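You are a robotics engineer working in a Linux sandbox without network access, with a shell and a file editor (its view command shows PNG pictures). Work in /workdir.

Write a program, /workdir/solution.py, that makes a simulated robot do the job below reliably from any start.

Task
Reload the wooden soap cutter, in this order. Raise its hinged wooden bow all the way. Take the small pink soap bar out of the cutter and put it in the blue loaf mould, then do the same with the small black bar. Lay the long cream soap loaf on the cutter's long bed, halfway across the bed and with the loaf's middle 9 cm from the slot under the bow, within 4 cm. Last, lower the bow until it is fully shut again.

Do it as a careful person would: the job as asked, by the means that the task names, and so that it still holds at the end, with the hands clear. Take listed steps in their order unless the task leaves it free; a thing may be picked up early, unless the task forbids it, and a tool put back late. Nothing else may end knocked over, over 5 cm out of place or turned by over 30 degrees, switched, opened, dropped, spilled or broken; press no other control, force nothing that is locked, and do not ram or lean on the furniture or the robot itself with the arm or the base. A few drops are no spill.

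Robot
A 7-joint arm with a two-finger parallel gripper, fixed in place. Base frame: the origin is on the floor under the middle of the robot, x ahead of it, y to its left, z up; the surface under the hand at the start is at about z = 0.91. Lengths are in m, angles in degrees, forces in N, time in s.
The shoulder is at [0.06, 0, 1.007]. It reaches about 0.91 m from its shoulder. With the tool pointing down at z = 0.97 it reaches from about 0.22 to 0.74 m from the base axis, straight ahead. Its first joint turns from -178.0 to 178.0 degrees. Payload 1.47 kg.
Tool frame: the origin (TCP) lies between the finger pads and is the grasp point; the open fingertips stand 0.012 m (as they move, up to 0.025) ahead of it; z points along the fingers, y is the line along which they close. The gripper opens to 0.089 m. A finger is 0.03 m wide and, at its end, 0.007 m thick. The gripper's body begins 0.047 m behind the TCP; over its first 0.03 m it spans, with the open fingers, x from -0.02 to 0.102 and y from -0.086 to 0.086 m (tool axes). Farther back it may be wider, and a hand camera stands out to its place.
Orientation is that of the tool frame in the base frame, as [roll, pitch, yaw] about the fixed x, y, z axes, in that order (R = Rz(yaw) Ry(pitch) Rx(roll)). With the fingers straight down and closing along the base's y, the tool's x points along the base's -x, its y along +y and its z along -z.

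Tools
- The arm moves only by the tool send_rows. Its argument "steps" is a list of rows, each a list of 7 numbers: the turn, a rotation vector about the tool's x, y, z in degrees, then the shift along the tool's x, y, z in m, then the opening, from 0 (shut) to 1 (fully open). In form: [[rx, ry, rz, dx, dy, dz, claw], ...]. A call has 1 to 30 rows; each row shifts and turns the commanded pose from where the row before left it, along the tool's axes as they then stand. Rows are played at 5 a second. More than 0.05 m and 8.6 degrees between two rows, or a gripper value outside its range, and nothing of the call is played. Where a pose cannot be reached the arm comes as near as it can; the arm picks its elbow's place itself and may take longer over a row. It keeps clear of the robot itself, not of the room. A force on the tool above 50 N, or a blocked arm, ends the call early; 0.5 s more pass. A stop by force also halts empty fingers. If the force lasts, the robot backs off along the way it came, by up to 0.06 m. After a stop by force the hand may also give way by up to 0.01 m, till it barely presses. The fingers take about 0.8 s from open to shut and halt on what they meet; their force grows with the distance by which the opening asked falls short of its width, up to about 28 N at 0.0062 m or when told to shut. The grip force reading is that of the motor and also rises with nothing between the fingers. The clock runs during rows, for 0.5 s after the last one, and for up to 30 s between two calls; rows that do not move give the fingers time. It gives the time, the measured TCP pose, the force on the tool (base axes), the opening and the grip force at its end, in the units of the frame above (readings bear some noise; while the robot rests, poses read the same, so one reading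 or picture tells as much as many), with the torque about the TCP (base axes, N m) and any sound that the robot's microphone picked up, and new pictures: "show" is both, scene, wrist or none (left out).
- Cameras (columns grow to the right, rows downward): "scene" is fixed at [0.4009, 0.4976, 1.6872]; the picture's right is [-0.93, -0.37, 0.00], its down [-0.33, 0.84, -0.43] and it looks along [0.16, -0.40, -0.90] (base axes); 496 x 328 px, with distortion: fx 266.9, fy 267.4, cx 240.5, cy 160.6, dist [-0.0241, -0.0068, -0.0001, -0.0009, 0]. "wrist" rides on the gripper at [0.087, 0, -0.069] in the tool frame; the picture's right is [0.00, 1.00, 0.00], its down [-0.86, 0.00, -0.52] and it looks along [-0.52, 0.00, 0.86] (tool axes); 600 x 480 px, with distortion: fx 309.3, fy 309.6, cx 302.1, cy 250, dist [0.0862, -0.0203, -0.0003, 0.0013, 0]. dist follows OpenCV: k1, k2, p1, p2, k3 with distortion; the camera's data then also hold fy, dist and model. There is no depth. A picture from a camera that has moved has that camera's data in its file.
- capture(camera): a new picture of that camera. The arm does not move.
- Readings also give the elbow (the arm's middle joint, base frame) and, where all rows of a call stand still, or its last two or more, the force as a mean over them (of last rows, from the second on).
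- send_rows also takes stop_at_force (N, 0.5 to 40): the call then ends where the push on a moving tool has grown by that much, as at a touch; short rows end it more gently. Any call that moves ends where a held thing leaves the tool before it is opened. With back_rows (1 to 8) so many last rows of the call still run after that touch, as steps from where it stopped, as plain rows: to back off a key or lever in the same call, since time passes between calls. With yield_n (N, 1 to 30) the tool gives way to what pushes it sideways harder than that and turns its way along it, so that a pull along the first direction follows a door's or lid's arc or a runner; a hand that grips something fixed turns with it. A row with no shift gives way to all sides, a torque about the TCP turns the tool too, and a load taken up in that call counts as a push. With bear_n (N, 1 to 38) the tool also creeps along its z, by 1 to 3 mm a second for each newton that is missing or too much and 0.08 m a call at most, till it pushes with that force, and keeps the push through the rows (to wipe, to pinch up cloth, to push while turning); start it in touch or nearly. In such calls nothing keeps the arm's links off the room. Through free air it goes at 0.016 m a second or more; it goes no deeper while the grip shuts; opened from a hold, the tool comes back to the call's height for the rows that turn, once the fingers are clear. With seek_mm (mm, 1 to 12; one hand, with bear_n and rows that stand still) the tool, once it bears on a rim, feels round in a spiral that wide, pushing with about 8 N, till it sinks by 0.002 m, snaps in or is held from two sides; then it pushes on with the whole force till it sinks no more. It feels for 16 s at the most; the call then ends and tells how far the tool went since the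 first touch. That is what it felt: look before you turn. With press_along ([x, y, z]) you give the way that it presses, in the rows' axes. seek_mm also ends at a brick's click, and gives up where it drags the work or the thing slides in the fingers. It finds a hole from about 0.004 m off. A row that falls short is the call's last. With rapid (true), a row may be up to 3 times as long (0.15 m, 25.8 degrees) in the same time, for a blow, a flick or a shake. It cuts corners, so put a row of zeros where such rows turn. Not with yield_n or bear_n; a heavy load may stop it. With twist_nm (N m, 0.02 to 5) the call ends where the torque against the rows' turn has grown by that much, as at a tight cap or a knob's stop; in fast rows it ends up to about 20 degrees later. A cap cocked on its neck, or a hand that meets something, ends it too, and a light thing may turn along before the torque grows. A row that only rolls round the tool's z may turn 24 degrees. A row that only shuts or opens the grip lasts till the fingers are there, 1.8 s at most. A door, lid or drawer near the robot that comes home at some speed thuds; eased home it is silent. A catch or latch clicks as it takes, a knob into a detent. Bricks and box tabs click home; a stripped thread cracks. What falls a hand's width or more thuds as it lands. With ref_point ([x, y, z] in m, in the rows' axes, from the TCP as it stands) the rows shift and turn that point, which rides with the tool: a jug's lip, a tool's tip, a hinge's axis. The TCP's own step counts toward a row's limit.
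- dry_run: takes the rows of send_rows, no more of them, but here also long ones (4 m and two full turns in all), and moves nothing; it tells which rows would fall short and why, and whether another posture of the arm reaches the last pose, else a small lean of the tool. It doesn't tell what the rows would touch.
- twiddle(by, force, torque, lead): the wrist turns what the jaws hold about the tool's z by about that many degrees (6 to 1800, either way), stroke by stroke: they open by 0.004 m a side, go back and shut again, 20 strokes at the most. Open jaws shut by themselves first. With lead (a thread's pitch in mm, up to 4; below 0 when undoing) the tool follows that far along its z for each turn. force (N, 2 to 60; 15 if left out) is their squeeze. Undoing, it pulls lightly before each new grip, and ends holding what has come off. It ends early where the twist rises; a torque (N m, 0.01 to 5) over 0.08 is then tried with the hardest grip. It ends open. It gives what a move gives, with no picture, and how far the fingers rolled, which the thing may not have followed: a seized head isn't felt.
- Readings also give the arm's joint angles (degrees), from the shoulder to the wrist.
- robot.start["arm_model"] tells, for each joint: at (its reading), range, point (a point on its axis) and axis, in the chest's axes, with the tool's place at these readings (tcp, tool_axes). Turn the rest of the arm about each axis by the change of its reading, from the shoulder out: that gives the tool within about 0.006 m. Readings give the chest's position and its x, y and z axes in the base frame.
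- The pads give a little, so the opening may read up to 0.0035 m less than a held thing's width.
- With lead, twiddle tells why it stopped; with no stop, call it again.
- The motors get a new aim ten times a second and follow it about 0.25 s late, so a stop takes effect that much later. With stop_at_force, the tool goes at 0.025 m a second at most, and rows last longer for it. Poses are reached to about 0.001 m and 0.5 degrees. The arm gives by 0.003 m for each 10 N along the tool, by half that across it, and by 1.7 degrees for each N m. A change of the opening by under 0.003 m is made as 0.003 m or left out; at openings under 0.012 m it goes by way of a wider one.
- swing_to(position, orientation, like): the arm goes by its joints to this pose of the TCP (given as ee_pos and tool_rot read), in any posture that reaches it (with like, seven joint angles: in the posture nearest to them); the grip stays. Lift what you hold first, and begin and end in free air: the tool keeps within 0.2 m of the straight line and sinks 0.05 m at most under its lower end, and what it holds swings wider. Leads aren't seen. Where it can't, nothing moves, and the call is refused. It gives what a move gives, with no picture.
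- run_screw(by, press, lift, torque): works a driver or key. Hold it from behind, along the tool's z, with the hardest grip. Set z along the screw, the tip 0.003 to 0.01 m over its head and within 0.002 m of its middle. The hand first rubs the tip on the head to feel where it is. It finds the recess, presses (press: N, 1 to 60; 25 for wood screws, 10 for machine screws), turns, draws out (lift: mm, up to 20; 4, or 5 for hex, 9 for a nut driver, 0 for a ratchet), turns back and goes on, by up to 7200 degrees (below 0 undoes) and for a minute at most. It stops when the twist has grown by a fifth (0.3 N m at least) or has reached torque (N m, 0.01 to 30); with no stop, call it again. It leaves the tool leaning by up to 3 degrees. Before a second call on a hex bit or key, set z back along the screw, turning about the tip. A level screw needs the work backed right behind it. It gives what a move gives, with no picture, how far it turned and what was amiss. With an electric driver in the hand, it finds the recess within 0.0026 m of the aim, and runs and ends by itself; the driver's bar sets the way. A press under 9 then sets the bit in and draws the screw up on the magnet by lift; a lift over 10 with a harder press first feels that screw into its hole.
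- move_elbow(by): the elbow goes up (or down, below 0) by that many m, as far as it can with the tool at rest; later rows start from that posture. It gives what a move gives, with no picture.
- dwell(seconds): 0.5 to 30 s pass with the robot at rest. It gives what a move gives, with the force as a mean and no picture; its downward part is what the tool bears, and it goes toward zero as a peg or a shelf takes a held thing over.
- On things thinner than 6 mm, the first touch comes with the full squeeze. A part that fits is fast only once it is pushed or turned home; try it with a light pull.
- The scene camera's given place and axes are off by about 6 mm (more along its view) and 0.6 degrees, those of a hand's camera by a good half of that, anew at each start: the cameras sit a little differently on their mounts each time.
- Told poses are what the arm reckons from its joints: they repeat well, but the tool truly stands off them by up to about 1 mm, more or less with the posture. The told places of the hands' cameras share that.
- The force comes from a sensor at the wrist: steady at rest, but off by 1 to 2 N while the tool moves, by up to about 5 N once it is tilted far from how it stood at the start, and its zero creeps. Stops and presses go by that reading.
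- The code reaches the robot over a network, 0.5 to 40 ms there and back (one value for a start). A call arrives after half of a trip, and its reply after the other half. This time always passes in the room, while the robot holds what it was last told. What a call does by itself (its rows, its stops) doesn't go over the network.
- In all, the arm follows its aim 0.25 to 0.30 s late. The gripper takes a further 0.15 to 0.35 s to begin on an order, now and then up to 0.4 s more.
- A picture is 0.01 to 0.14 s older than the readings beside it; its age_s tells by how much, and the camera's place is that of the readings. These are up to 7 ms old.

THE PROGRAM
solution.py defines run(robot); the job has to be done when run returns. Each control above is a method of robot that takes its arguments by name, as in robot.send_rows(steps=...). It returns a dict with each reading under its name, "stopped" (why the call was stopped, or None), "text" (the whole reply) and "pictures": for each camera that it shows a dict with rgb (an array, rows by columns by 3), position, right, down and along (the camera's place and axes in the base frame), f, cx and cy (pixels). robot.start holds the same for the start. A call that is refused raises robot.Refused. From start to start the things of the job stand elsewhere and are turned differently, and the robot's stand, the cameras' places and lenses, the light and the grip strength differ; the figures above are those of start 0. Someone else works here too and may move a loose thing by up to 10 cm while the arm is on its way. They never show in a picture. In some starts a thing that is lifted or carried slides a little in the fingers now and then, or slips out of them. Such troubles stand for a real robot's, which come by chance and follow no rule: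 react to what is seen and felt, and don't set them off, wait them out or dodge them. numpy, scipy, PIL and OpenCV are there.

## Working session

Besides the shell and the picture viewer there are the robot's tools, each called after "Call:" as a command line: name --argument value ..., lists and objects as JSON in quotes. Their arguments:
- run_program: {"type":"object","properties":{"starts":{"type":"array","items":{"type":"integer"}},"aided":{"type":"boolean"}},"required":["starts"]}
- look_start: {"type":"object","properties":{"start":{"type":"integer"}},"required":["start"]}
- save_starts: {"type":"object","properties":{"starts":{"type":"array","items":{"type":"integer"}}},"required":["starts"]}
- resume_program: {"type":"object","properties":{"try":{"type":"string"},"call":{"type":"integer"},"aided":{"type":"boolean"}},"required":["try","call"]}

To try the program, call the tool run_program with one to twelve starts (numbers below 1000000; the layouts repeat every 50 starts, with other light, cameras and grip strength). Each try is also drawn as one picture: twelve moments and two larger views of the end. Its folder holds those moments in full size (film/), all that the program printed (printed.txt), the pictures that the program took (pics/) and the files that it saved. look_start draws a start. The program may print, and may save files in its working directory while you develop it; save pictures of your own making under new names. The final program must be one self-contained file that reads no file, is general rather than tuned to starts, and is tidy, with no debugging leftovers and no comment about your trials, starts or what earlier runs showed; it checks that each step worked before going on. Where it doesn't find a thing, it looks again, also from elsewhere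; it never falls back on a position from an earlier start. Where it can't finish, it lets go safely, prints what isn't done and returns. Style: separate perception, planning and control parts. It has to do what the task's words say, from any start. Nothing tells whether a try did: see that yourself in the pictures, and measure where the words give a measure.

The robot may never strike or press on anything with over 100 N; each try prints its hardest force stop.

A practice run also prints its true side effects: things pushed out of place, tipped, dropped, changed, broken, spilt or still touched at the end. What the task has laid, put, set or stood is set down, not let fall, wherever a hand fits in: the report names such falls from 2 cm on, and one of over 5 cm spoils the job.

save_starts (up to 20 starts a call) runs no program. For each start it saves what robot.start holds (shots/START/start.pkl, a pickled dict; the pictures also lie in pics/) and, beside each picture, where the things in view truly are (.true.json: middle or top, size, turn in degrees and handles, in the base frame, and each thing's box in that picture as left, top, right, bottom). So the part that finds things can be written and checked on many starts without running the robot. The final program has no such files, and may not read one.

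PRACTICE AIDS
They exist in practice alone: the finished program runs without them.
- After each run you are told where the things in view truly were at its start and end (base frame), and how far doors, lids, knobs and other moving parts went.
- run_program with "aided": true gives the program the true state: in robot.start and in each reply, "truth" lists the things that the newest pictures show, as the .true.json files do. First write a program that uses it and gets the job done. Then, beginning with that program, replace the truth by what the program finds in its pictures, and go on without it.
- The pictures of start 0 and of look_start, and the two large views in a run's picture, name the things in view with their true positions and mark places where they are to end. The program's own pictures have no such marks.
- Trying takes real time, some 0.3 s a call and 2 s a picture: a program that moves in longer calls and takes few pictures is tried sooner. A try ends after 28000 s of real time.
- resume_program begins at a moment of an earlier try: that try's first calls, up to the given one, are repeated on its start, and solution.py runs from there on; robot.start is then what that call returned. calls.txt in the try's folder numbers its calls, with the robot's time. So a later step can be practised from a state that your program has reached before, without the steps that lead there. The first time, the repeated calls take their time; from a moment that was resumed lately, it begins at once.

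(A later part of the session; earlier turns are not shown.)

```bash
cd /workdir && cat src/10_base.py src/30_planning.py
```

```text
"""Reload the wooden soap cutter.

Raise the bow, put the pink and then the black bar in the mould, lay the loaf on
the bed, lower the bow.  The parts of this file: geometry, the shapes of the things,
perception, planning, control, and the job.  Poses are 4x4 matrices in the base
frame; lengths are in metres and angles in degrees.
"""
import itertools

import cv2
import numpy as np
from scipy.spatial.transform import Rotation

# ======================================================================= geometry

X, Y, Z = np.eye(3)
CORNER_SIGNS = np.array(list(itertools.product((-1.0, 1.0), repeat=3)))


def pose_of(rotation, position):
    """Pose, or stack of poses, from rotation matrices and positions."""
    rotation, position = np.asarray(rotation, float), np.asarray(position, float)
    pose = np.zeros(np.broadcast_shapes(rotation.shape[:-2], position.shape[:-1]) + (4, 4))
    pose[..., :3, :3], pose[..., :3, 3], pose[..., 3, 3] = rotation, position, 1.0
    return pose


def shift(x=0.0, y=0.0, z=0.0):
    return pose_of(np.eye(3), np.stack(np.broadcast_arrays(x, y, z), axis=-1))


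def turn(axis, degrees=1.0):
    """Pose that turns about `axis`, by `degrees` times the length of that axis."""
    vector = np.asarray(axis, float) * np.radians(degrees)[..., None]
    matrix = Rotation.from_rotvec(vector.reshape(-1, 3)).as_matrix()
    return pose_of(matrix.reshape(vector.shape + (3,)), np.zeros(3))


def inverse(pose):
    back = np.swapaxes(pose[..., :3, :3], -1, -2)
    return pose_of(back, -(back @ pose[..., :3, 3:])[..., 0])


def carry(pose, points):
    """Points given in the frame `pose`, in the frame that the pose is given in."""
    return np.asarray(points) @ np.swapaxes(pose[..., :3, :3], -1, -2) + pose[..., None, :3, 3]


def turn_vector(pose):
    return Rotation.from_matrix(pose[..., :3, :3]).as_rotvec(degrees=True)


def difference(a, b):
    """Distance and angle between two poses."""
    step = inverse(a) @ b
    return np.linalg.norm(step[..., :3, 3], axis=-1), np.linalg.norm(turn_vector(step), axis=-1)


def wrap(degrees, period=360.0):
    return (degrees + period / 2) % period - period / 2


def excess(value, limit, scale):
    """How far a value lies above a limit, in units of `scale`."""
    return np.maximum(value - limit, 0.0) / scale


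def minimise(cost, seeds, low, high, rounds=26, tries=40):
    """Improve each seed by random steps, giving up the worse ones on the way.

    Values with equal bounds keep what the seed says.  Returns the best row and its cost.
    """
    random = np.random.default_rng(0)
    best, low, high = np.array(seeds, float), np.array(low, float), np.array(high, float)
    free = high > low
    for number, size in enumerate(np.geomspace(0.3, 0.02, rounds)):
        shape = (len(best), max(tries, 160 // len(best)), best.shape[1])
        steps = random.normal(size=shape) * (random.random(shape) < 0.4) * size * (high - low)
        steps[:, 0] = 0.0
        rows = np.where(free, np.clip(best[:, None] + steps, low, high), best[:, None])
        costs = cost(rows.reshape(-1, shape[2])).reshape(shape[:2])
        best, costs = rows[np.arange(len(best)), costs.argmin(axis=1)], costs.min(axis=1)
        order = np.argsort(costs)
        best = best[order[:max(2, (len(best) + 1) // 2)] if number % 3 == 2 else order]
    return best[0], float(costs.min())


class Boxes:
    """A set of oriented boxes, each with the room that it likes to have around it."""

    def __init__(self, frames, half, margin=0.0):
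        self.frames = np.asarray(frames, float).reshape(-1, 4, 4)
        self.half = np.asarray(half, float).reshape(-1, 3)
        self.margin = np.broadcast_to(margin, len(self.half))

    @classmethod
    def spanning(cls, *spans, margin=0.0):
        """Boxes from (x0, x1, y0, y1, z0, z1)."""
        ends = np.array(spans, float).reshape(-1, 3, 2)
        return cls(pose_of(np.eye(3), ends.mean(2)), np.ptp(ends, axis=2) / 2, margin)

    def __add__(self, other):
        return Boxes(np.r_[self.frames, other.frames], np.r_[self.half, other.half],
                     np.r_[self.margin, other.margin])

    def at(self, pose):
        return Boxes(pose @ self.frames, self.half, self.margin)

    def grown(self, by):
        return Boxes(self.frames, self.half + by, self.margin)

    def corners(self):
        return carry(self.frames, CORNER_SIGNS * self.half[:, None])


NO_BOXES = Boxes(np.zeros((0, 4, 4)), np.zeros((0, 3)))


def box_gaps(frames_a, half_a, frames_b, half_b):
    """Gap between pairs of boxes along their best separating axis (< 0: they overlap)."""
    b = inverse(frames_a) @ frames_b
    edges = np.swapaxes(b[:, :3, :3], 1, 2)
    crossed = np.cross(np.eye(3)[None, :, None], edges[:, None]).reshape(-1, 9, 3)
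    axes = np.concatenate([np.broadcast_to(np.eye(3), edges.shape), edges, crossed], axis=1)
    length = np.linalg.norm(axes, axis=2)
    gap = (np.abs(axes @ b[:, :3, 3:]) - np.abs(axes) @ half_a[..., None]
           - np.abs(axes @ b[:, :3, :3]) @ half_b[..., None])[..., 0]
    return np.where(length > 1e-3, gap / np.maximum(length, 1e-3), -np.inf).max(axis=1)


def extent(pose, half, direction):
    """How far a box reaches from its middle along a direction."""
    return np.abs(np.einsum("...ij,...i->...j", pose[..., :3, :3], direction)) @ half


# ========================================================= the shapes of the things

COUNTER = 0.910
PINK, BLACK, LOAF, MOULD, CUTTER = "pink bar", "black bar", "loaf", "mould", "cutter"

# Soap: half sizes about the middle.
SOAP = {PINK: np.array([0.0125, 0.026, 0.029]),
        BLACK: np.array([0.0125, 0.026, 0.029]),
        LOAF: np.array([0.026, 0.079, 0.029])}

# Cutter: the origin is on the counter under the hinge, x points from the bed's free
# edge to its fence, y from the slot along the long bed.
BED_TOP = 0.046
BED_SPAN = (-0.1453, -0.030, 0.0, 0.2653)
BED_MIDDLE = -0.090
LOAF_FROM_SLOT = 0.093
HINGE = shift(z=0.040)
BOW_SHUT, BOW_OPEN = 0.0, 68.0
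CUTTER_WOOD = Boxes.spanning(BED_SPAN + (0.030, BED_TOP),
                             (-0.0326, -0.0180, 0.0017, 0.2659, 0.021, 0.1143),
                             (-0.1453, -0.0192, -0.1253, -0.0037, 0.030, BED_TOP), margin=0.004)
CUTTER_FITTINGS = Boxes.spanning((-0.196, 0.016, -0.023, 0.044, 0.0, 0.022),
                                 (-0.170, -0.010, 0.180, 0.250, 0.0, 0.022),
                                 (-0.096, -0.066, -0.105, -0.075, BED_TOP, 0.070), margin=0.004)

# Bow, about its hinge: top bar, rear post, front post; the wire runs between the posts.
BOW_WIDTH, BOW_SLOPE = 0.018, 5.2
BOW_WOOD = Boxes([shift(-0.086, -0.0045, 0.1041) @ turn(Z, 2.1) @ turn(Y, -BOW_SLOPE) @ turn(X, 0.9),
                  shift(0.0004, -0.0005, 0.0654) @ turn(Z, -4.0),
                  shift(-0.165, -0.0037, 0.043) @ turn(Z, -47.0) @ turn(Y, 4.6)],
                 [(0.0975, 0.0082, 0.0162), (0.0068, 0.0099, 0.0755), (0.0118, 0.0081, 0.0593)],
                 margin=0.006)
BOW_WIRE = Boxes.spanning((-0.165, 0.0, -0.003, 0.0, -0.012, 0.002), margin=0.004)

# Mould: the origin is on the counter under its middle, y runs along it.
MOULD_RIM, MOULD_FLOOR = 0.0692, 0.005
MOULD_INSIDE = (0.026, 0.080)
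MOULD_OUTSIDE = Boxes.spanning((-0.036, 0.036, -0.090, 0.090, 0.0645, MOULD_RIM),
                               (-0.032, 0.032, -0.079, 0.079, 0.003, 0.0645))
MOULD_WALLS = Boxes.spanning((-0.036, -0.026, -0.090, 0.090, 0.0, MOULD_RIM),
                             (0.026, 0.036, -0.090, 0.090, 0.0, MOULD_RIM),
                             (-0.036, 0.036, -0.090, -0.080, 0.0, MOULD_RIM),
                             (-0.036, 0.036, 0.080, 0.090, 0.0, MOULD_RIM), margin=0.003)

# Room, about the foot of the wall behind the hinge (x points into the wall): the wall,
# its cupboard, the strip where bottles stand, which is low where the bow swings, and
# the end of the counter beyond the cutter, where an appliance stands.
ALONG_WALL = Boxes.spanning((0.0, 0.1, -2.0, 2.0, 0.0, 1.0),
                            (-0.235, 0.1, -2.0, 2.0, 0.51, 1.0),
                            (-0.135, 0.1, -2.0, -0.11, 0.0, 0.30),
                            (-0.135, 0.1, -0.11, 0.11, 0.0, 0.175),
                            (-0.135, 0.1, 0.11, 2.0, 0.0, 0.30),
                            (-0.62, 0.1, -2.0, -0.29, 0.0, 0.29), margin=0.008)
BEHIND_BOW = Boxes.spanning((0.13, 0.30, -0.11, 0.11, 0.0, 0.28), margin=0.008)
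COUNTER_DEPTH = 0.618
COUNTER_TOP = Boxes.spanning((-2.0, 2.0, -2.0, 2.0, COUNTER - 0.1, COUNTER), margin=0.002)

# Robot.  The hand is given in the tool frame.
SHOULDER = np.array([0.06, 0.0, 1.007])
PEDESTAL = Boxes.spanning((-0.02, 0.14, -0.08, 0.08, 0.6, 1.09), margin=0.02)
FLANGE_TO_TCP, WRIST_OFFSET, ARM_LENGTH = 0.247, 0.076, 0.642
FULL_OPENING = 0.089
FINGERS_DOWN = pose_of(np.diag([1.0, -1.0, -1.0]), np.zeros(3))
WRIST_CAMERA = pose_of(np.array([(0, 1, 0), (-0.8553, 0, -0.5181), (-0.5181, 0, 0.8553)]).T,
                       (0.087, 0.0, -0.069))
HAND_BODY = Boxes.spanning((-0.028, 0.028, -0.051, 0.051, -0.090, -0.048),
                           (-0.037, 0.037, -0.051, 0.051, -0.175, -0.090),
                           (-0.061, -0.030, -0.017, 0.017, -0.127, -0.086),
                           (0.068, 0.110, -0.022, 0.022, -0.105, -0.062),
                           (0.030, 0.090, -0.010, 0.010, -0.135, -0.090),
                           (-0.042, 0.042, -0.042, 0.042, -0.305, -0.175), margin=0.008)
OPEN_FINGERS = Boxes.spanning((-0.0135, 0.0135, 0.0442, 0.0447, -0.03, 0.0099),
                              (-0.0146, 0.0146, 0.0447, 0.0529, -0.03, 0.0107))
OPEN_FINGERS += OPEN_FINGERS.at(turn(Z, 180.0))


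def fingertip(opening):
    """How far the fingertips stand ahead of the TCP."""
    return float(np.interp(opening, (0.025, 0.055, 0.072, 0.089), (0.0245, 0.021, 0.0175, 0.012)))


def fingers(opening):
    """Pads, the ribs on their backs, knuckles and links."""
    tip, inner = fingertip(opening), opening / 2
    outer = float(np.interp(opening, (0.0, 0.025, 0.055, 0.089), (0.052, 0.063, 0.077, 0.087)))
    parts = ((0.015, inner, inner + 0.007, tip - 0.045, tip, 0.002),
             (0.011, inner, inner + 0.013, tip - 0.045, tip - 0.010, 0.002),
             (0.015, inner, inner + 0.024, tip - 0.060, tip - 0.043, 0.004),
             (0.015, inner, outer, -0.090, tip - 0.058, 0.004))
    return sum((Boxes.spanning((-x, x, side * y0, side * y1, z0, z1), margin=margin)
                for x, y0, y1, z0, z1, margin in parts for side in (-1, 1)), NO_BOXES)


def hand(opening):
    return fingers(opening) + HAND_BODY


def soap_box(name):
    return Boxes(np.eye(4), SOAP[name], margin=0.002)


def bow_frame(cutter, angle):
    return cutter @ HINGE @ turn(Y, angle)


def holder_of(name):
    return CUTTER if name == LOAF else MOULD


def laid_flat(pose):
    """The pose, turned by the least that stands one of its axes upright."""
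    axis = pose[:3, np.abs(pose[2, :3]).argmax()]
    axis = axis * np.sign(axis[2])
    about = np.cross(axis, Z) / max(np.hypot(*axis[:2]), 1e-9)
    return pose_of((turn(about, np.degrees(np.arccos(min(axis[2], 1.0)))) @ pose)[:3, :3], pose[:3, 3])


class Load:
    """A piece of soap in the fingers: the axis it is gripped across, and its pose in the tool frame."""

    def __init__(self, name, axis, held):
        self.name, self.axis, self.held = name, axis, held
        self.width = 2 * SOAP[name][axis]


class World:
    """What is known of the room: the last seen pose of each thing, and the bow's angle."""

    def __init__(self, scene_camera):
        self.poses = {}
        self.bow = BOW_SHUT
        self.wall = None
        self.load = None
        self.dead_ends = []
        self.fixtures = COUNTER_TOP + PEDESTAL + Boxes(scene_camera, (0.05, 0.05, 0.04), 0.01)

    def move(self, name, pose):
        """Note a new pose; soap that lies in or on the thing goes with it."""
        if name in self.poses and name != CUTTER:
            alike = pose @ turn(np.r_[[0 * X], np.eye(3)], 180.0)
            pose = alike[difference(self.poses[name], alike)[1].argmin()]
        if name in self.poses and name not in SOAP:
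            for rider in SOAP.keys() & self.poses.keys():
                if self.is_over(name, self.poses[rider][:3, 3]):
                    self.poses[rider] = pose @ inverse(self.poses[name]) @ self.poses[rider]
        self.poses[name] = pose

    def take(self, name, axis, tool, width):
        """Note a grip across an axis; the width that is felt tells which way up the soap really is."""
        felt = np.abs(2 * SOAP[name] - width - 0.001).argmin()
        pose = self.poses.pop(name) @ turn(np.cross(*np.eye(3)[[axis, felt]]), 90.0)
        self.load = Load(name, felt, inverse(tool) @ pose)

    def let_go(self, tool):
        load, self.load = self.load, None
        self.poses[load.name] = self.resting(load.name, tool @ load.held)

    def resting(self, name, pose):
        """Where soap at this pose comes to lie."""
        pose = laid_flat(pose)
        pose[2, 3] = self.surface(pose[:3, 3]) + extent(pose, SOAP[name], Z)
        return pose

    def lies_flat(self, name):
        if name not in SOAP:
            return True
        distance, angle = difference(self.poses[name], self.resting(name, self.poses[name]))
        return distance < 0.004 and angle < 4.0

    def bow_frame(self):
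        return bow_frame(self.poses[CUTTER], self.bow)

    def boxes(self, name):
        pose = self.poses[name]
        if name == CUTTER:
            return (CUTTER_WOOD + CUTTER_FITTINGS).at(pose) + (BOW_WOOD + BOW_WIRE).at(self.bow_frame())
        return (MOULD_WALLS if name == MOULD else soap_box(name)).at(pose)

    def things(self, without=()):
        return sum((self.boxes(name) for name in self.poses if name not in without), NO_BOXES)

    def room(self):
        if self.wall is None:
            return self.fixtures
        if CUTTER not in self.poses:
            return self.fixtures + ALONG_WALL.at(self.wall)
        along, across = (inverse(self.wall) @ self.poses[CUTTER])[1::-1, 3]
        return self.fixtures + (ALONG_WALL + BEHIND_BOW.at(shift(across))).at(self.wall @ shift(y=along))

    def obstacles(self, without=()):
        return self.room() + self.things(without)

    def hand(self, opening):
        """The hand with its load, in the tool frame."""
        return hand(opening) + (soap_box(self.load.name).at(self.load.held) if self.load else NO_BOXES)

    def is_over(self, holder, points):
        """Whether points lie over the cutter's beds, or over the mould's floor."""
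        if holder not in self.poses:
            return np.zeros(np.shape(points)[:-1], bool)
        x, y, _ = np.moveaxis((points - self.poses[holder][:3, 3]) @ self.poses[holder][:3, :3], -1, 0)
        if holder == MOULD:
            return (np.abs(x) < MOULD_INSIDE[0]) & (np.abs(y) < MOULD_INSIDE[1])
        return (BED_SPAN[0] < x) & (x < BED_SPAN[1]) & (-0.125 < y) & (y < BED_SPAN[3])

    def surface(self, points):
< truncated lines 342-454 >
...  coordinates[..., 2] += lift * bump
        coordinates[..., 3:5] *= (1 - upright * bump)[..., None]
        return from_polar(coordinates.reshape(-1, 6))

    samples = np.linspace(0.04, 0.96, 20)
    roomy = Boxes(boxes.frames, boxes.half, boxes.margin + 0.008)

    def cost(detour):
        poses = route(detour, samples)
        trouble = crowding(poses, roomy, obstacles) + strain(world, poses)
        if world.load:
            sagged = crowding(shift(z=-SAG) @ poses @ world.load.held, soap_box(world.load.name), obstacles)
            trouble += np.minimum(off_the_counter(world, poses), 3.0) + np.minimum(sagged, 2 + sagged / 5)
        trouble = trouble.reshape(len(detour), -1)
        return (trouble.max(axis=1) + trouble.mean(axis=1)
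                + np.abs(detour) @ (10.0, 6.0, 0.3, 0.1, 0.1))

    seeds = [(0, 0, 0, 0, 0), (0.03, 0.05, 0, 1, 0), (0.1, 0.15, 0, 1, 0)]
    detour, least = np.array(seeds[0], float), cost(np.array(seeds[:1], float))[0]
    if least > 0.3:
        detour, least = minimise(cost, seeds, (0, -0.05, 0, 0, -1), (0.2, 0.3, 1, 1, 1), 6, 20)
    fine = route(detour[None], np.linspace(0, 1, 401))
    distance, angle = difference(fine[:-1], fine[1:])
    rows = np.r_[0.0, np.cumsum(np.maximum(distance / 0.032, angle / 6.0))]
    count = int(np.ceil(rows[-1])) + 2
    speed = np.minimum(1.0, np.minimum(np.arange(count) + 1, count - np.arange(count)) / 3)
    marks = np.interp(np.cumsum(speed) / speed.sum() * rows[-1], rows, np.linspace(0, 1, 401))
    return route(detour[None], marks), least


def plan_way_out(world, now, opening):
    """Pose a short way back along the fingers, or straight up, whichever is freer."""
    ways = [[now @ shift(z=-part * APPROACH) for part in (0.3, 0.6, 1.0)],
            [shift(z=part * max(COUNTER + 0.16 - now[2, 3], 0.03)) @ now for part in (0.3, 0.6, 1.0)]]
    costs = [(crowding(way, world.hand(opening), world.obstacles()) + strain(world, way)).sum()
             for way in np.array(ways)]
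    return ways[int(costs[1] < costs[0] + 1.0)][-1]


def plan_look(world, name, now, avoid):
    """Tool pose from which the hand camera sees a thing, away from earlier viewpoints."""
    points = world.boxes(name).corners().reshape(-1, 3)
    distance = (0.32 if name == CUTTER else 0.25) + 0.05 * min(len(avoid), 2)
    middle = (points.min(axis=0) + points.max(axis=0)) / 2
    azimuth = np.degrees(np.arctan2(*(middle - SHOULDER)[1::-1]))
    obstacles, roomy = world.obstacles(), world.hand(FULL_OPENING).grown(0.015)

    def tool(rows):
        away, sideways, back, spin, pitch = rows.T
        camera = (shift(*middle) @ turn(Z, azimuth) @ turn(X, sideways) @ turn(Y, -back)
                  @ shift(z=away) @ turn(Z, spin - 90) @ FINGERS_DOWN @ turn(X, pitch))
        return camera @ inverse(WRIST_CAMERA)

    def cost(rows):
        poses = tool(rows)
        camera = poses @ WRIST_CAMERA
        seen = carry(inverse(camera), points)
        right, down = np.moveaxis(seen[..., :2] / np.maximum(seen[..., 2:], 0.02), -1, 0)
        framing = (excess(np.abs(right), 0.75, 0.2) ** 2 + excess(-down, 0.6, 0.2) ** 2
                   + excess(down, 0.17, 0.25) ** 2).mean(axis=1)
        again = sum(excess(-np.linalg.norm(camera[:, :3, 3] - earlier[:3, 3], axis=1), -0.14, 0.04) ** 2
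                    for earlier in avoid)
        return (crowding(poses, roomy, obstacles) + strain(world, poses) + 3 * framing + again
                + ((rows[:, 0] - distance) / 0.08) ** 2 + (rows[:, 1] / 25) ** 2
                + (rows[:, 2] / 30) ** 2 + (rows[:, 3] / 120) ** 2 + difference(now, poses)[1] / 150)

    seeds = [(distance, 0, back, spin, -10) for spin in (-80, 0, 80) for back in (5, 30)]
    row, _ = minimise(cost, seeds, (0.18, -45, -30, -120, -30), (0.5, 45, 55, 120, 20), 12)
    return tool(row[None])[0]


def plan_stroke(world, begin, end):
    """Grip on the bow's top bar, in the bow's frame, that can turn it from `begin` to `end`."""
    room = world.room() + world.things(without=(CUTTER,))
    front_post = Boxes(BOW_WOOD.frames[2], BOW_WOOD.half[2], 0.002)
    frames = bow_frame(world.poses[CUTTER], np.array([begin, (begin + end) / 2, end]))

    def grip(rows):
        tilt, along, up = rows.T
        return (BOW_WOOD.frames[0] @ shift(along, 0.0, up) @ turn(Y, BOW_SLOPE - tilt - min(begin, end))
                @ FINGERS_DOWN)

    def cost(rows):
        grips = grip(rows)
        held = (frames[:, None] @ grips).reshape(-1, 4, 4)
        poses = np.r_[held, (frames[::2, None] @ grips @ shift(z=-APPROACH)).reshape(-1, 4, 4)]
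        arm = (crowding(poses, hand(BOW_OPENING), room) + strain(world, poses)).reshape(5, -1).max(axis=0)
        area, _ = pad_contact(inverse(grips) @ BOW_WOOD.frames[0], BOW_WOOD.half[0], BOW_WIDTH)
        return (arm + crowding(grips, fingers(BOW_WIDTH), front_post)
                + crowding(grips, HAND_BODY, BOW_WOOD) + 2 * excess(-area, -7e-4, 5e-4) ** 2
                + ((rows[:, 0] - 38) / 15) ** 2 + ((rows[:, 1] + 0.06) / 0.05) ** 2)

    row, least = minimise(cost, [(38, -0.05, 0.012), (45, -0.07, 0.02)],
                          (20, -0.095, 0.0), (55, -0.03, 0.03), 12)
    return grip(row[None])[0], least


def pad_contact(held, half, width):
    """Area and middle of the patch where the pads lie on a box (given in the tool frame)."""
    x, z = np.meshgrid(np.linspace(-0.0135, 0.0135, 10), fingertip(width) - np.linspace(0.0015, 0.0375, 13))
    pad = np.c_[x.ravel(), np.zeros(x.size), z.ravel()]
    depth = (half - np.abs(carry(inverse(held), pad))).min(axis=-1)
    inside = np.clip(depth / 0.003 + 0.5, 0.0, 1.0)
    return inside.sum(axis=1) * 0.003 ** 2, inside @ pad / (inside.sum(axis=1)[:, None] + 1e-9)


class Target:
    """A place for a piece of soap: a frame on the surface, and how far the piece may stray."""

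    def __init__(self, frame, ways, stray, hover, cost=lambda local, half: 0.0):
        self.frame, self.ways, self.stray = frame, ways, np.array(stray, float)
        self.hover, self.cost = hover, cost

    def poses(self, half, rows):
        """Rows hold: which way round, x, y, yaw, pitch, roll, and the gap to the surface."""
        way, x, y, yaw, pitch, roll, gap = rows.T
        turned = turn(Z, yaw) @ turn(X, pitch) @ turn(Y, roll) @ self.ways[way.astype(int)]
        return self.frame @ shift(x, y, extent(turned, half, Z) + gap) @ turned


def quarter_turns(*axes):
    """The ways round that a box has by a half turn about z and quarter turns about `axes`."""
    ways = [turn(Z, 0.0), turn(Z, 180.0)]
    for axis in axes:
        ways = [way @ turn(axis, angle) for way in ways for angle in (0.0, 90.0, 180.0, 270.0)]
    return np.array(ways)


def mould_target(world, leave_room):
    """On edge on the mould's floor; with `leave_room`, in the end farther from the robot."""
    frame = world.poses[MOULD] @ shift(z=MOULD_FLOOR)
    if (frame[:3, 3] - SHOULDER) @ frame[:3, 1] < 0:
        frame = frame @ turn(Z, 180.0)

    def cost(local, half):
        near_face = local[:, 1, 3] - extent(local, half, Y)
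        return leave_room * (excess(-near_face, -0.0105, 0.008) + excess(-near_face, 0.012, 0.002))

    return Target(frame, quarter_turns(X), (0.010, 0.042, 25.0, 20.0, 12.0, 0.04), MOULD_RIM + SAG + 0.005, cost)


def bed_target(world):
    frame = world.poses[CUTTER] @ shift(BED_MIDDLE, LOAF_FROM_SLOT, BED_TOP)
    return Target(frame, quarter_turns(Y), (0.0,) * 6, 0.04)


def counter_target(world, name):
    """Upright on the counter, in front of the long bed."""
    frame = world.poses[CUTTER] @ shift(-0.235, 0.13)
    return Target(frame, quarter_turns(Y if name == LOAF else X), (0.05, 0.14, 90.0, 0.0, 0.0, 0.0), 0.04,
                  lambda local, half: 4 * off_the_counter(world, frame @ local))


def final_target(world, name):
    return bed_target(world) if name == LOAF else mould_target(world, leave_room=name == PINK)


class Place:
    """Where the tool lets go of its load, and how it gets there."""

    def __init__(self, row, tool, hover, opening, cost):
        self.row, self.tool, self.gap, self.opening, self.cost = row, tool, row[-1], opening, cost
        self.hover = shift(z=hover - self.gap) @ tool
        self.parked = False


class Transfer:
    """Plans how one piece of soap is gripped across one of its axes and set down."""

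    def __init__(self, world, name, axis, target):
        self.world, self.half, self.axis, self.target = world, SOAP[name], axis, target
        self.pose, self.box = world.poses.get(name), soap_box(name)
        self.width = 2 * self.half[axis]
        self.obstacles = world.obstacles(without=(name,))
        self.heavy = name == LOAF
        self.place_low = np.r_[0, -target.stray[:5], 0.0]
        self.place_high = np.r_[0, target.stray]

    def grasps(self, rows):
        """Rows hold: which way round, tilt about the closing axis, offset, depth."""
        side, tilt, offset, depth = rows.T
        closing = self.pose[:3, self.axis] * side[:, None]
        down = closing * closing[:, 2:] - Z
        down /= np.linalg.norm(down, axis=1, keepdims=True)
        square = pose_of(np.stack([np.cross(closing, down), closing, down], axis=-1), self.pose[:3, 3])
        return (square @ shift(offset, 0.0, depth - extent(self.pose, self.half, down))
                @ turn(Y, tilt) @ shift(z=-fingertip(self.width)))

    def grip_cost(self, tools, held):
        """A grip is good with much pad on the soap, right above its middle."""
        area, patch = pad_contact(held, self.half, self.width)
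        lever = np.linalg.norm((tools[:, :2, :3] @ (held[:, :3, 3] - patch)[..., None])[..., 0], axis=1)
        wanted, tolerated = (1.0e-3, 0.004) if self.heavy else (6.5e-4, 0.015)
        return (4 * excess(-area, -wanted, wanted) ** 2 + excess(-area, -0.3 * wanted, 0.1 * wanted) ** 2 * 8
                + (lever / tolerated) ** 2)

    def pick_cost(self, tools):
        held = inverse(tools) @ self.pose
        opened = hand(min(self.width + PICK_PLAY, FULL_OPENING))
        on_the_way = np.r_[tools, tools @ shift(z=-APPROACH / 2), tools @ shift(z=-APPROACH),
                           shift(z=APPROACH) @ tools]
        trouble = (crowding(on_the_way, opened, self.obstacles) + strain(self.world, on_the_way)).reshape(4, -1)
        return (trouble.max(axis=0) + crowding(tools, HAND_BODY, self.box.at(self.pose))
                + self.grip_cost(tools, held) + 1.5 * (1 + tools[:, 2, 2]))

    def place_cost(self, rows, held):
        soap = self.target.poses(self.half, rows)
        tools = soap @ inverse(held)
        local = inverse(self.target.frame) @ soap
        fall = local[:, 2, 3] - self.half[np.abs(local[:, 2, :3]).argmax(axis=1)]
        on_the_way = np.r_[tools, shift(z=self.target.hover - rows[:, 6]) @ tools]
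        trouble = (crowding(on_the_way, hand(self.width + RELEASE_PLAY), self.obstacles)
                   + strain(self.world, on_the_way)).reshape(2, -1)
        return (trouble.max(axis=0) + crowding(shift(z=0.007) @ soap, self.box, self.obstacles)
                + self.target.cost(local, self.half) + fall / 0.003 + excess(fall, 0.015, 0.002)
                + ((rows[:, 3:6] / (90.0 if self.target.stray[2] > 45 else 15.0, 8.0, 8.0)) ** 2).sum(axis=1)
                + 1.5 * (1 + tools[:, 2, 2]) + excess(tools[:, 2, 2], -0.35, 0.02))

    def plan_both(self):
        """Best grasp, given that it has to serve for setting down too; and its cost."""
        def cost(rows):
            tools = self.grasps(rows[:, :4])
            return self.pick_cost(tools) + self.place_cost(rows[:, 4:], inverse(tools) @ self.pose)

        depth = min(0.035 if self.heavy else 0.02, 2 * extent(self.pose, self.half, Z) - 0.006)
        seeds = np.array([(side, tilt, 0, depth, way, 0, y, 0, 0, 0, 0)
                          for side in (-1, 1) for tilt in (-20, 15, 50)
                          for way in range(len(self.target.ways))
                          for y in {-0.8 * self.target.stray[1], 0.8 * self.target.stray[1]}])
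        tools = self.target.poses(self.half, seeds[:, 4:]) @ inverse(self.pose) @ self.grasps(seeds[:, :4])
        seeds = seeds[tools[:, 2, 2] < -0.3]
        if not len(seeds):
            return None, np.inf
        row, least = minimise(cost, seeds, np.r_[0, -45, -0.02, 0.003, self.place_low],
                              np.r_[0, 65, 0.02, 0.045, self.place_high])
        return self.grasps(row[None, :4])[0], least

    def plan_place(self, held, now, earlier=None):
        """Best place for soap held as `held`; close to an earlier plan if there is one."""
        def cost(rows):
            turning = difference(now, self.target.poses(self.half, rows) @ inverse(held))[1]
            if not earlier:
                return self.place_cost(rows, held) + turning / 60
            straying = np.linalg.norm(rows[:, 1:3] - earlier.row[1:3], axis=1)
            return self.place_cost(rows, held) + turning / 10 + (straying / 0.012) ** 2

        seeds = [earlier.row] if earlier else [
            (way, 0, y, 0, 0, 0, 0) for way in range(len(self.target.ways))
            for y in {-0.8 * self.target.stray[1], 0.8 * self.target.stray[1]}]
        row, least = minimise(cost, seeds, self.place_low, self.place_high, 20)
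        tool = self.target.poses(self.half, row[None])[0] @ inverse(held)
        rising = shift(z=np.linspace(0, self.target.hover - row[-1], 4)) @ tool
        opening = min(self.width + np.linspace(RELEASE_PLAY, PICK_PLAY, 6),
                      key=lambda width: crowding(rising, fingers(width), self.obstacles).max() - 30 * width)
        return Place(row, tool, self.target.hover, opening, least)


def plan_pick(world, name):
    """The axis to grip a piece of soap across, the grasp, and the cost.

    If no grasp serves for the final place, one is chosen for standing it on the counter.
    """
    axes = [axis for axis in range(3) if abs(world.poses[name][2, axis]) < 0.7
            and 2 * SOAP[name][axis] < FULL_OPENING - PICK_PLAY]
    for target in (final_target(world, name), counter_target(world, name)):
        best = min([(axis,) + Transfer(world, name, axis, target).plan_both() for axis in axes],
                   key=lambda plan: plan[2], default=(None, None, np.inf))
        if best[2] < FORBIDDEN:
            break
    return best


def plan_set_down(world, now, earlier=None, park=False):
    """The final place of the load or, if this grip cannot get it there, one on the counter."""
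    load = world.load
    if not park and not (earlier and earlier.parked):
        transfer = Transfer(world, load.name, load.axis, final_target(world, load.name))
        place = transfer.plan_place(load.held, now, earlier)
        if place.cost < FORBIDDEN:
            return place
        if earlier:
            return plan_set_down(world, now)
    transfer = Transfer(world, load.name, load.axis, counter_target(world, load.name))
    place = transfer.plan_place(load.held, now, earlier)
    place.parked = True
    return place
```

```bash
cd /workdir && sed -n 335,360p src/10_base.py; sed -n 1,105p src/30_planning.py
```

```text
            return np.zeros(np.shape(points)[:-1], bool)
        x, y, _ = np.moveaxis((points - self.poses[holder][:3, 3]) @ self.poses[holder][:3, :3], -1, 0)
        if holder == MOULD:
            return (np.abs(x) < MOULD_INSIDE[0]) & (np.abs(y) < MOULD_INSIDE[1])
        return (BED_SPAN[0] < x) & (x < BED_SPAN[1]) & (-0.125 < y) & (y < BED_SPAN[3])

    def surface(self, points):
        """Height of what lies under points."""
        return COUNTER + BED_TOP * self.is_over(CUTTER, points) + MOULD_FLOOR * self.is_over(MOULD, points)

    def in_place(self, name):
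        if name not in self.poses:
            return False
        soap = inverse(self.poses[holder_of(name)]) @ self.poses[name]
        x, y, z = soap[:3, 3]
        if name != LOAF:
            return self.is_over(MOULD, self.poses[name][:3, 3]) and z < MOULD_RIM - 0.015
        return (abs(x - BED_MIDDLE) < 0.012 and abs(y - LOAF_FROM_SLOT) < 0.025
                and y - extent(soap, SOAP[LOAF], Y) > 0.003
                and abs(z - extent(soap, SOAP[LOAF], Z) - BED_TOP) < 0.008
                and abs(soap[1, 1]) > np.cos(np.radians(8.0)))

# ======================================================================= planning
# Poses are chosen by their cost: about 1 for each wish that is just missed, and
# FORBIDDEN or more for a collision or a pose out of reach.

FORBIDDEN = 30.0
APPROACH = 0.06
SAG = 0.025  # how far a load may slide down in the fingers between two pictures
PICK_PLAY, RELEASE_PLAY = 0.015, 0.004
BOW_OPENING = 0.038


def has_moved(expected, found, limit=0.015):
    distance, angle = difference(expected, found)
    return distance > limit or angle > 8.0


def crowding(poses, boxes, obstacles):
    """Cost of the moving boxes coming near the obstacles, for each pose."""
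    frames = poses[:, None] @ boxes.frames
    half = np.broadcast_to(boxes.half, frames.shape[:2] + (3,))
    wanted = boxes.margin[:, None] + obstacles.margin
    middles = frames[..., :3, 3].reshape(-1, 3)
    outside = np.maximum(np.abs(carry(inverse(obstacles.frames), middles))
                         - obstacles.half[:, None], 0.0)
    apart = np.sqrt((outside ** 2).sum(-1)).T.reshape(frames.shape[:2] + (-1,))
    n, b, o = np.nonzero(apart < np.linalg.norm(boxes.half, axis=1)[:, None] + wanted)
    gap = box_gaps(frames[n, b], half[n, b], obstacles.frames[o], obstacles.half[o])
    cost = np.zeros(apart.shape)
    cost[n, b, o] = (2 * np.clip(1 - gap / wanted[b, o], 0, 1) ** 2
                     + np.minimum(excess(-gap, 0.0, 0.001), 1.0) * FORBIDDEN + excess(-gap, 0.0, 0.001))
    return cost.max(axis=1).sum(axis=1)


def polar(poses):
    """Tool poses about the first joint: azimuth, radius, height, lean (2) and spin.

    The spin is the way that the hand camera points, from straight outwards; the last
    joint stands at about its negative.
    """
    x, y = poses[:, 0, 3] - SHOULDER[0], poses[:, 1, 3] - SHOULDER[1]
    azimuth = np.degrees(np.arctan2(y, x))
    local = turn(Z, -azimuth) @ poses
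    axis = np.cross(-Z, local[:, :3, 2])
    sine = np.maximum(np.linalg.norm(axis, axis=1), 1e-9)
    lean = axis * (np.degrees(np.arctan2(sine, -local[:, 2, 2])) / sine)[:, None]
    upright = turn(-lean) @ local
    spin = np.degrees(np.arctan2(upright[:, 1, 0], upright[:, 0, 0]))
    return np.c_[azimuth, np.hypot(x, y), poses[:, 2, 3], lean[:, :2], spin]


def from_polar(coordinates):
    azimuth, radius, height, lean_x, lean_y, spin = np.asarray(coordinates, float).T
    lean = np.stack([lean_x, lean_y, 0 * spin], axis=-1)
    return (shift(*SHOULDER[:2]) @ turn(Z, azimuth) @ shift(radius, 0.0, height)
            @ turn(lean) @ turn(Z, spin) @ FINGERS_DOWN)


def strain(world, poses):
    """Cost of the arm being stretched, folded, twisted, or where it got stuck before."""
    shoulder = (inverse(poses) @ np.r_[SHOULDER, 1.0])[:, :3]
    span = np.hypot(np.hypot(shoulder[:, 0], shoulder[:, 1]) - WRIST_OFFSET,
                    shoulder[:, 2] + FLANGE_TO_TCP)
    roll = np.abs(np.degrees(np.arctan2(shoulder[:, 1], -shoulder[:, 0])))
    stuck = sum(8 * np.exp(-(distance / 0.04) ** 2 - (angle / 15.0) ** 2)
                for distance, angle in (difference(dead_end, poses) for dead_end in world.dead_ends))
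    return (stuck + excess(span, ARM_LENGTH - 0.035, 0.025) ** 2
            + excess(span, ARM_LENGTH - 0.004, 0.004) * FORBIDDEN
            + excess(-span, -0.24, 0.03) ** 2 + excess(roll, 125.0, 10.0) ** 2)


def straight(start, goal, step, turn_step=5.0):
    """Poses from just after `start` to `goal`, along a straight line."""
    distance, angle = difference(start, goal)
    count = int(max(1, np.ceil(distance / step), np.ceil(angle / turn_step)))
    part = np.arange(1, count + 1)[:, None] / count
    rotation = start @ turn(part * turn_vector(inverse(start) @ goal))
    return pose_of(rotation[:, :3, :3], start[:3, 3] + part * (goal[:3, 3] - start[:3, 3]))


def off_the_counter(world, poses):
    return excess(-(inverse(world.wall) @ poses)[:, 0, 3], COUNTER_DEPTH - 0.07, 0.02) ** 2


def plan_route(world, start, last_joint, opening, goal):
    """Poses from `start` to `goal` round the first joint, lifted and drawn in as needed."""
    boxes, obstacles = world.hand(opening), world.obstacles()
    first, last = polar(np.array([start, goal]))
    first[5] = wrap(first[5] + last_joint) - last_joint

    def route(detour, part):
        lift, inward, upright, pace, early = detour.T[..., None]
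        bump = np.sin(np.pi / 2 * np.minimum(1.0, 4 * np.minimum(part, 1 - part)))
        eased = (1 - np.cos(np.pi * part)) / 2
        along = (1 - pace) * part + pace * eased
        turned = along + early * along * (1 - along)
        coordinates = first + np.stack([along] * 3 + [turned] * 3, axis=-1) * (last - first)
        coordinates[..., 1] -= inward * bump
        coordinates[..., 2] += lift * bump
        coordinates[..., 3:5] *= (1 - upright * bump)[..., None]
        return from_polar(coordinates.reshape(-1, 6))

    samples = np.linspace(0.04, 0.96, 20)
    roomy = Boxes(boxes.frames, boxes.half, boxes.margin + 0.008)
```

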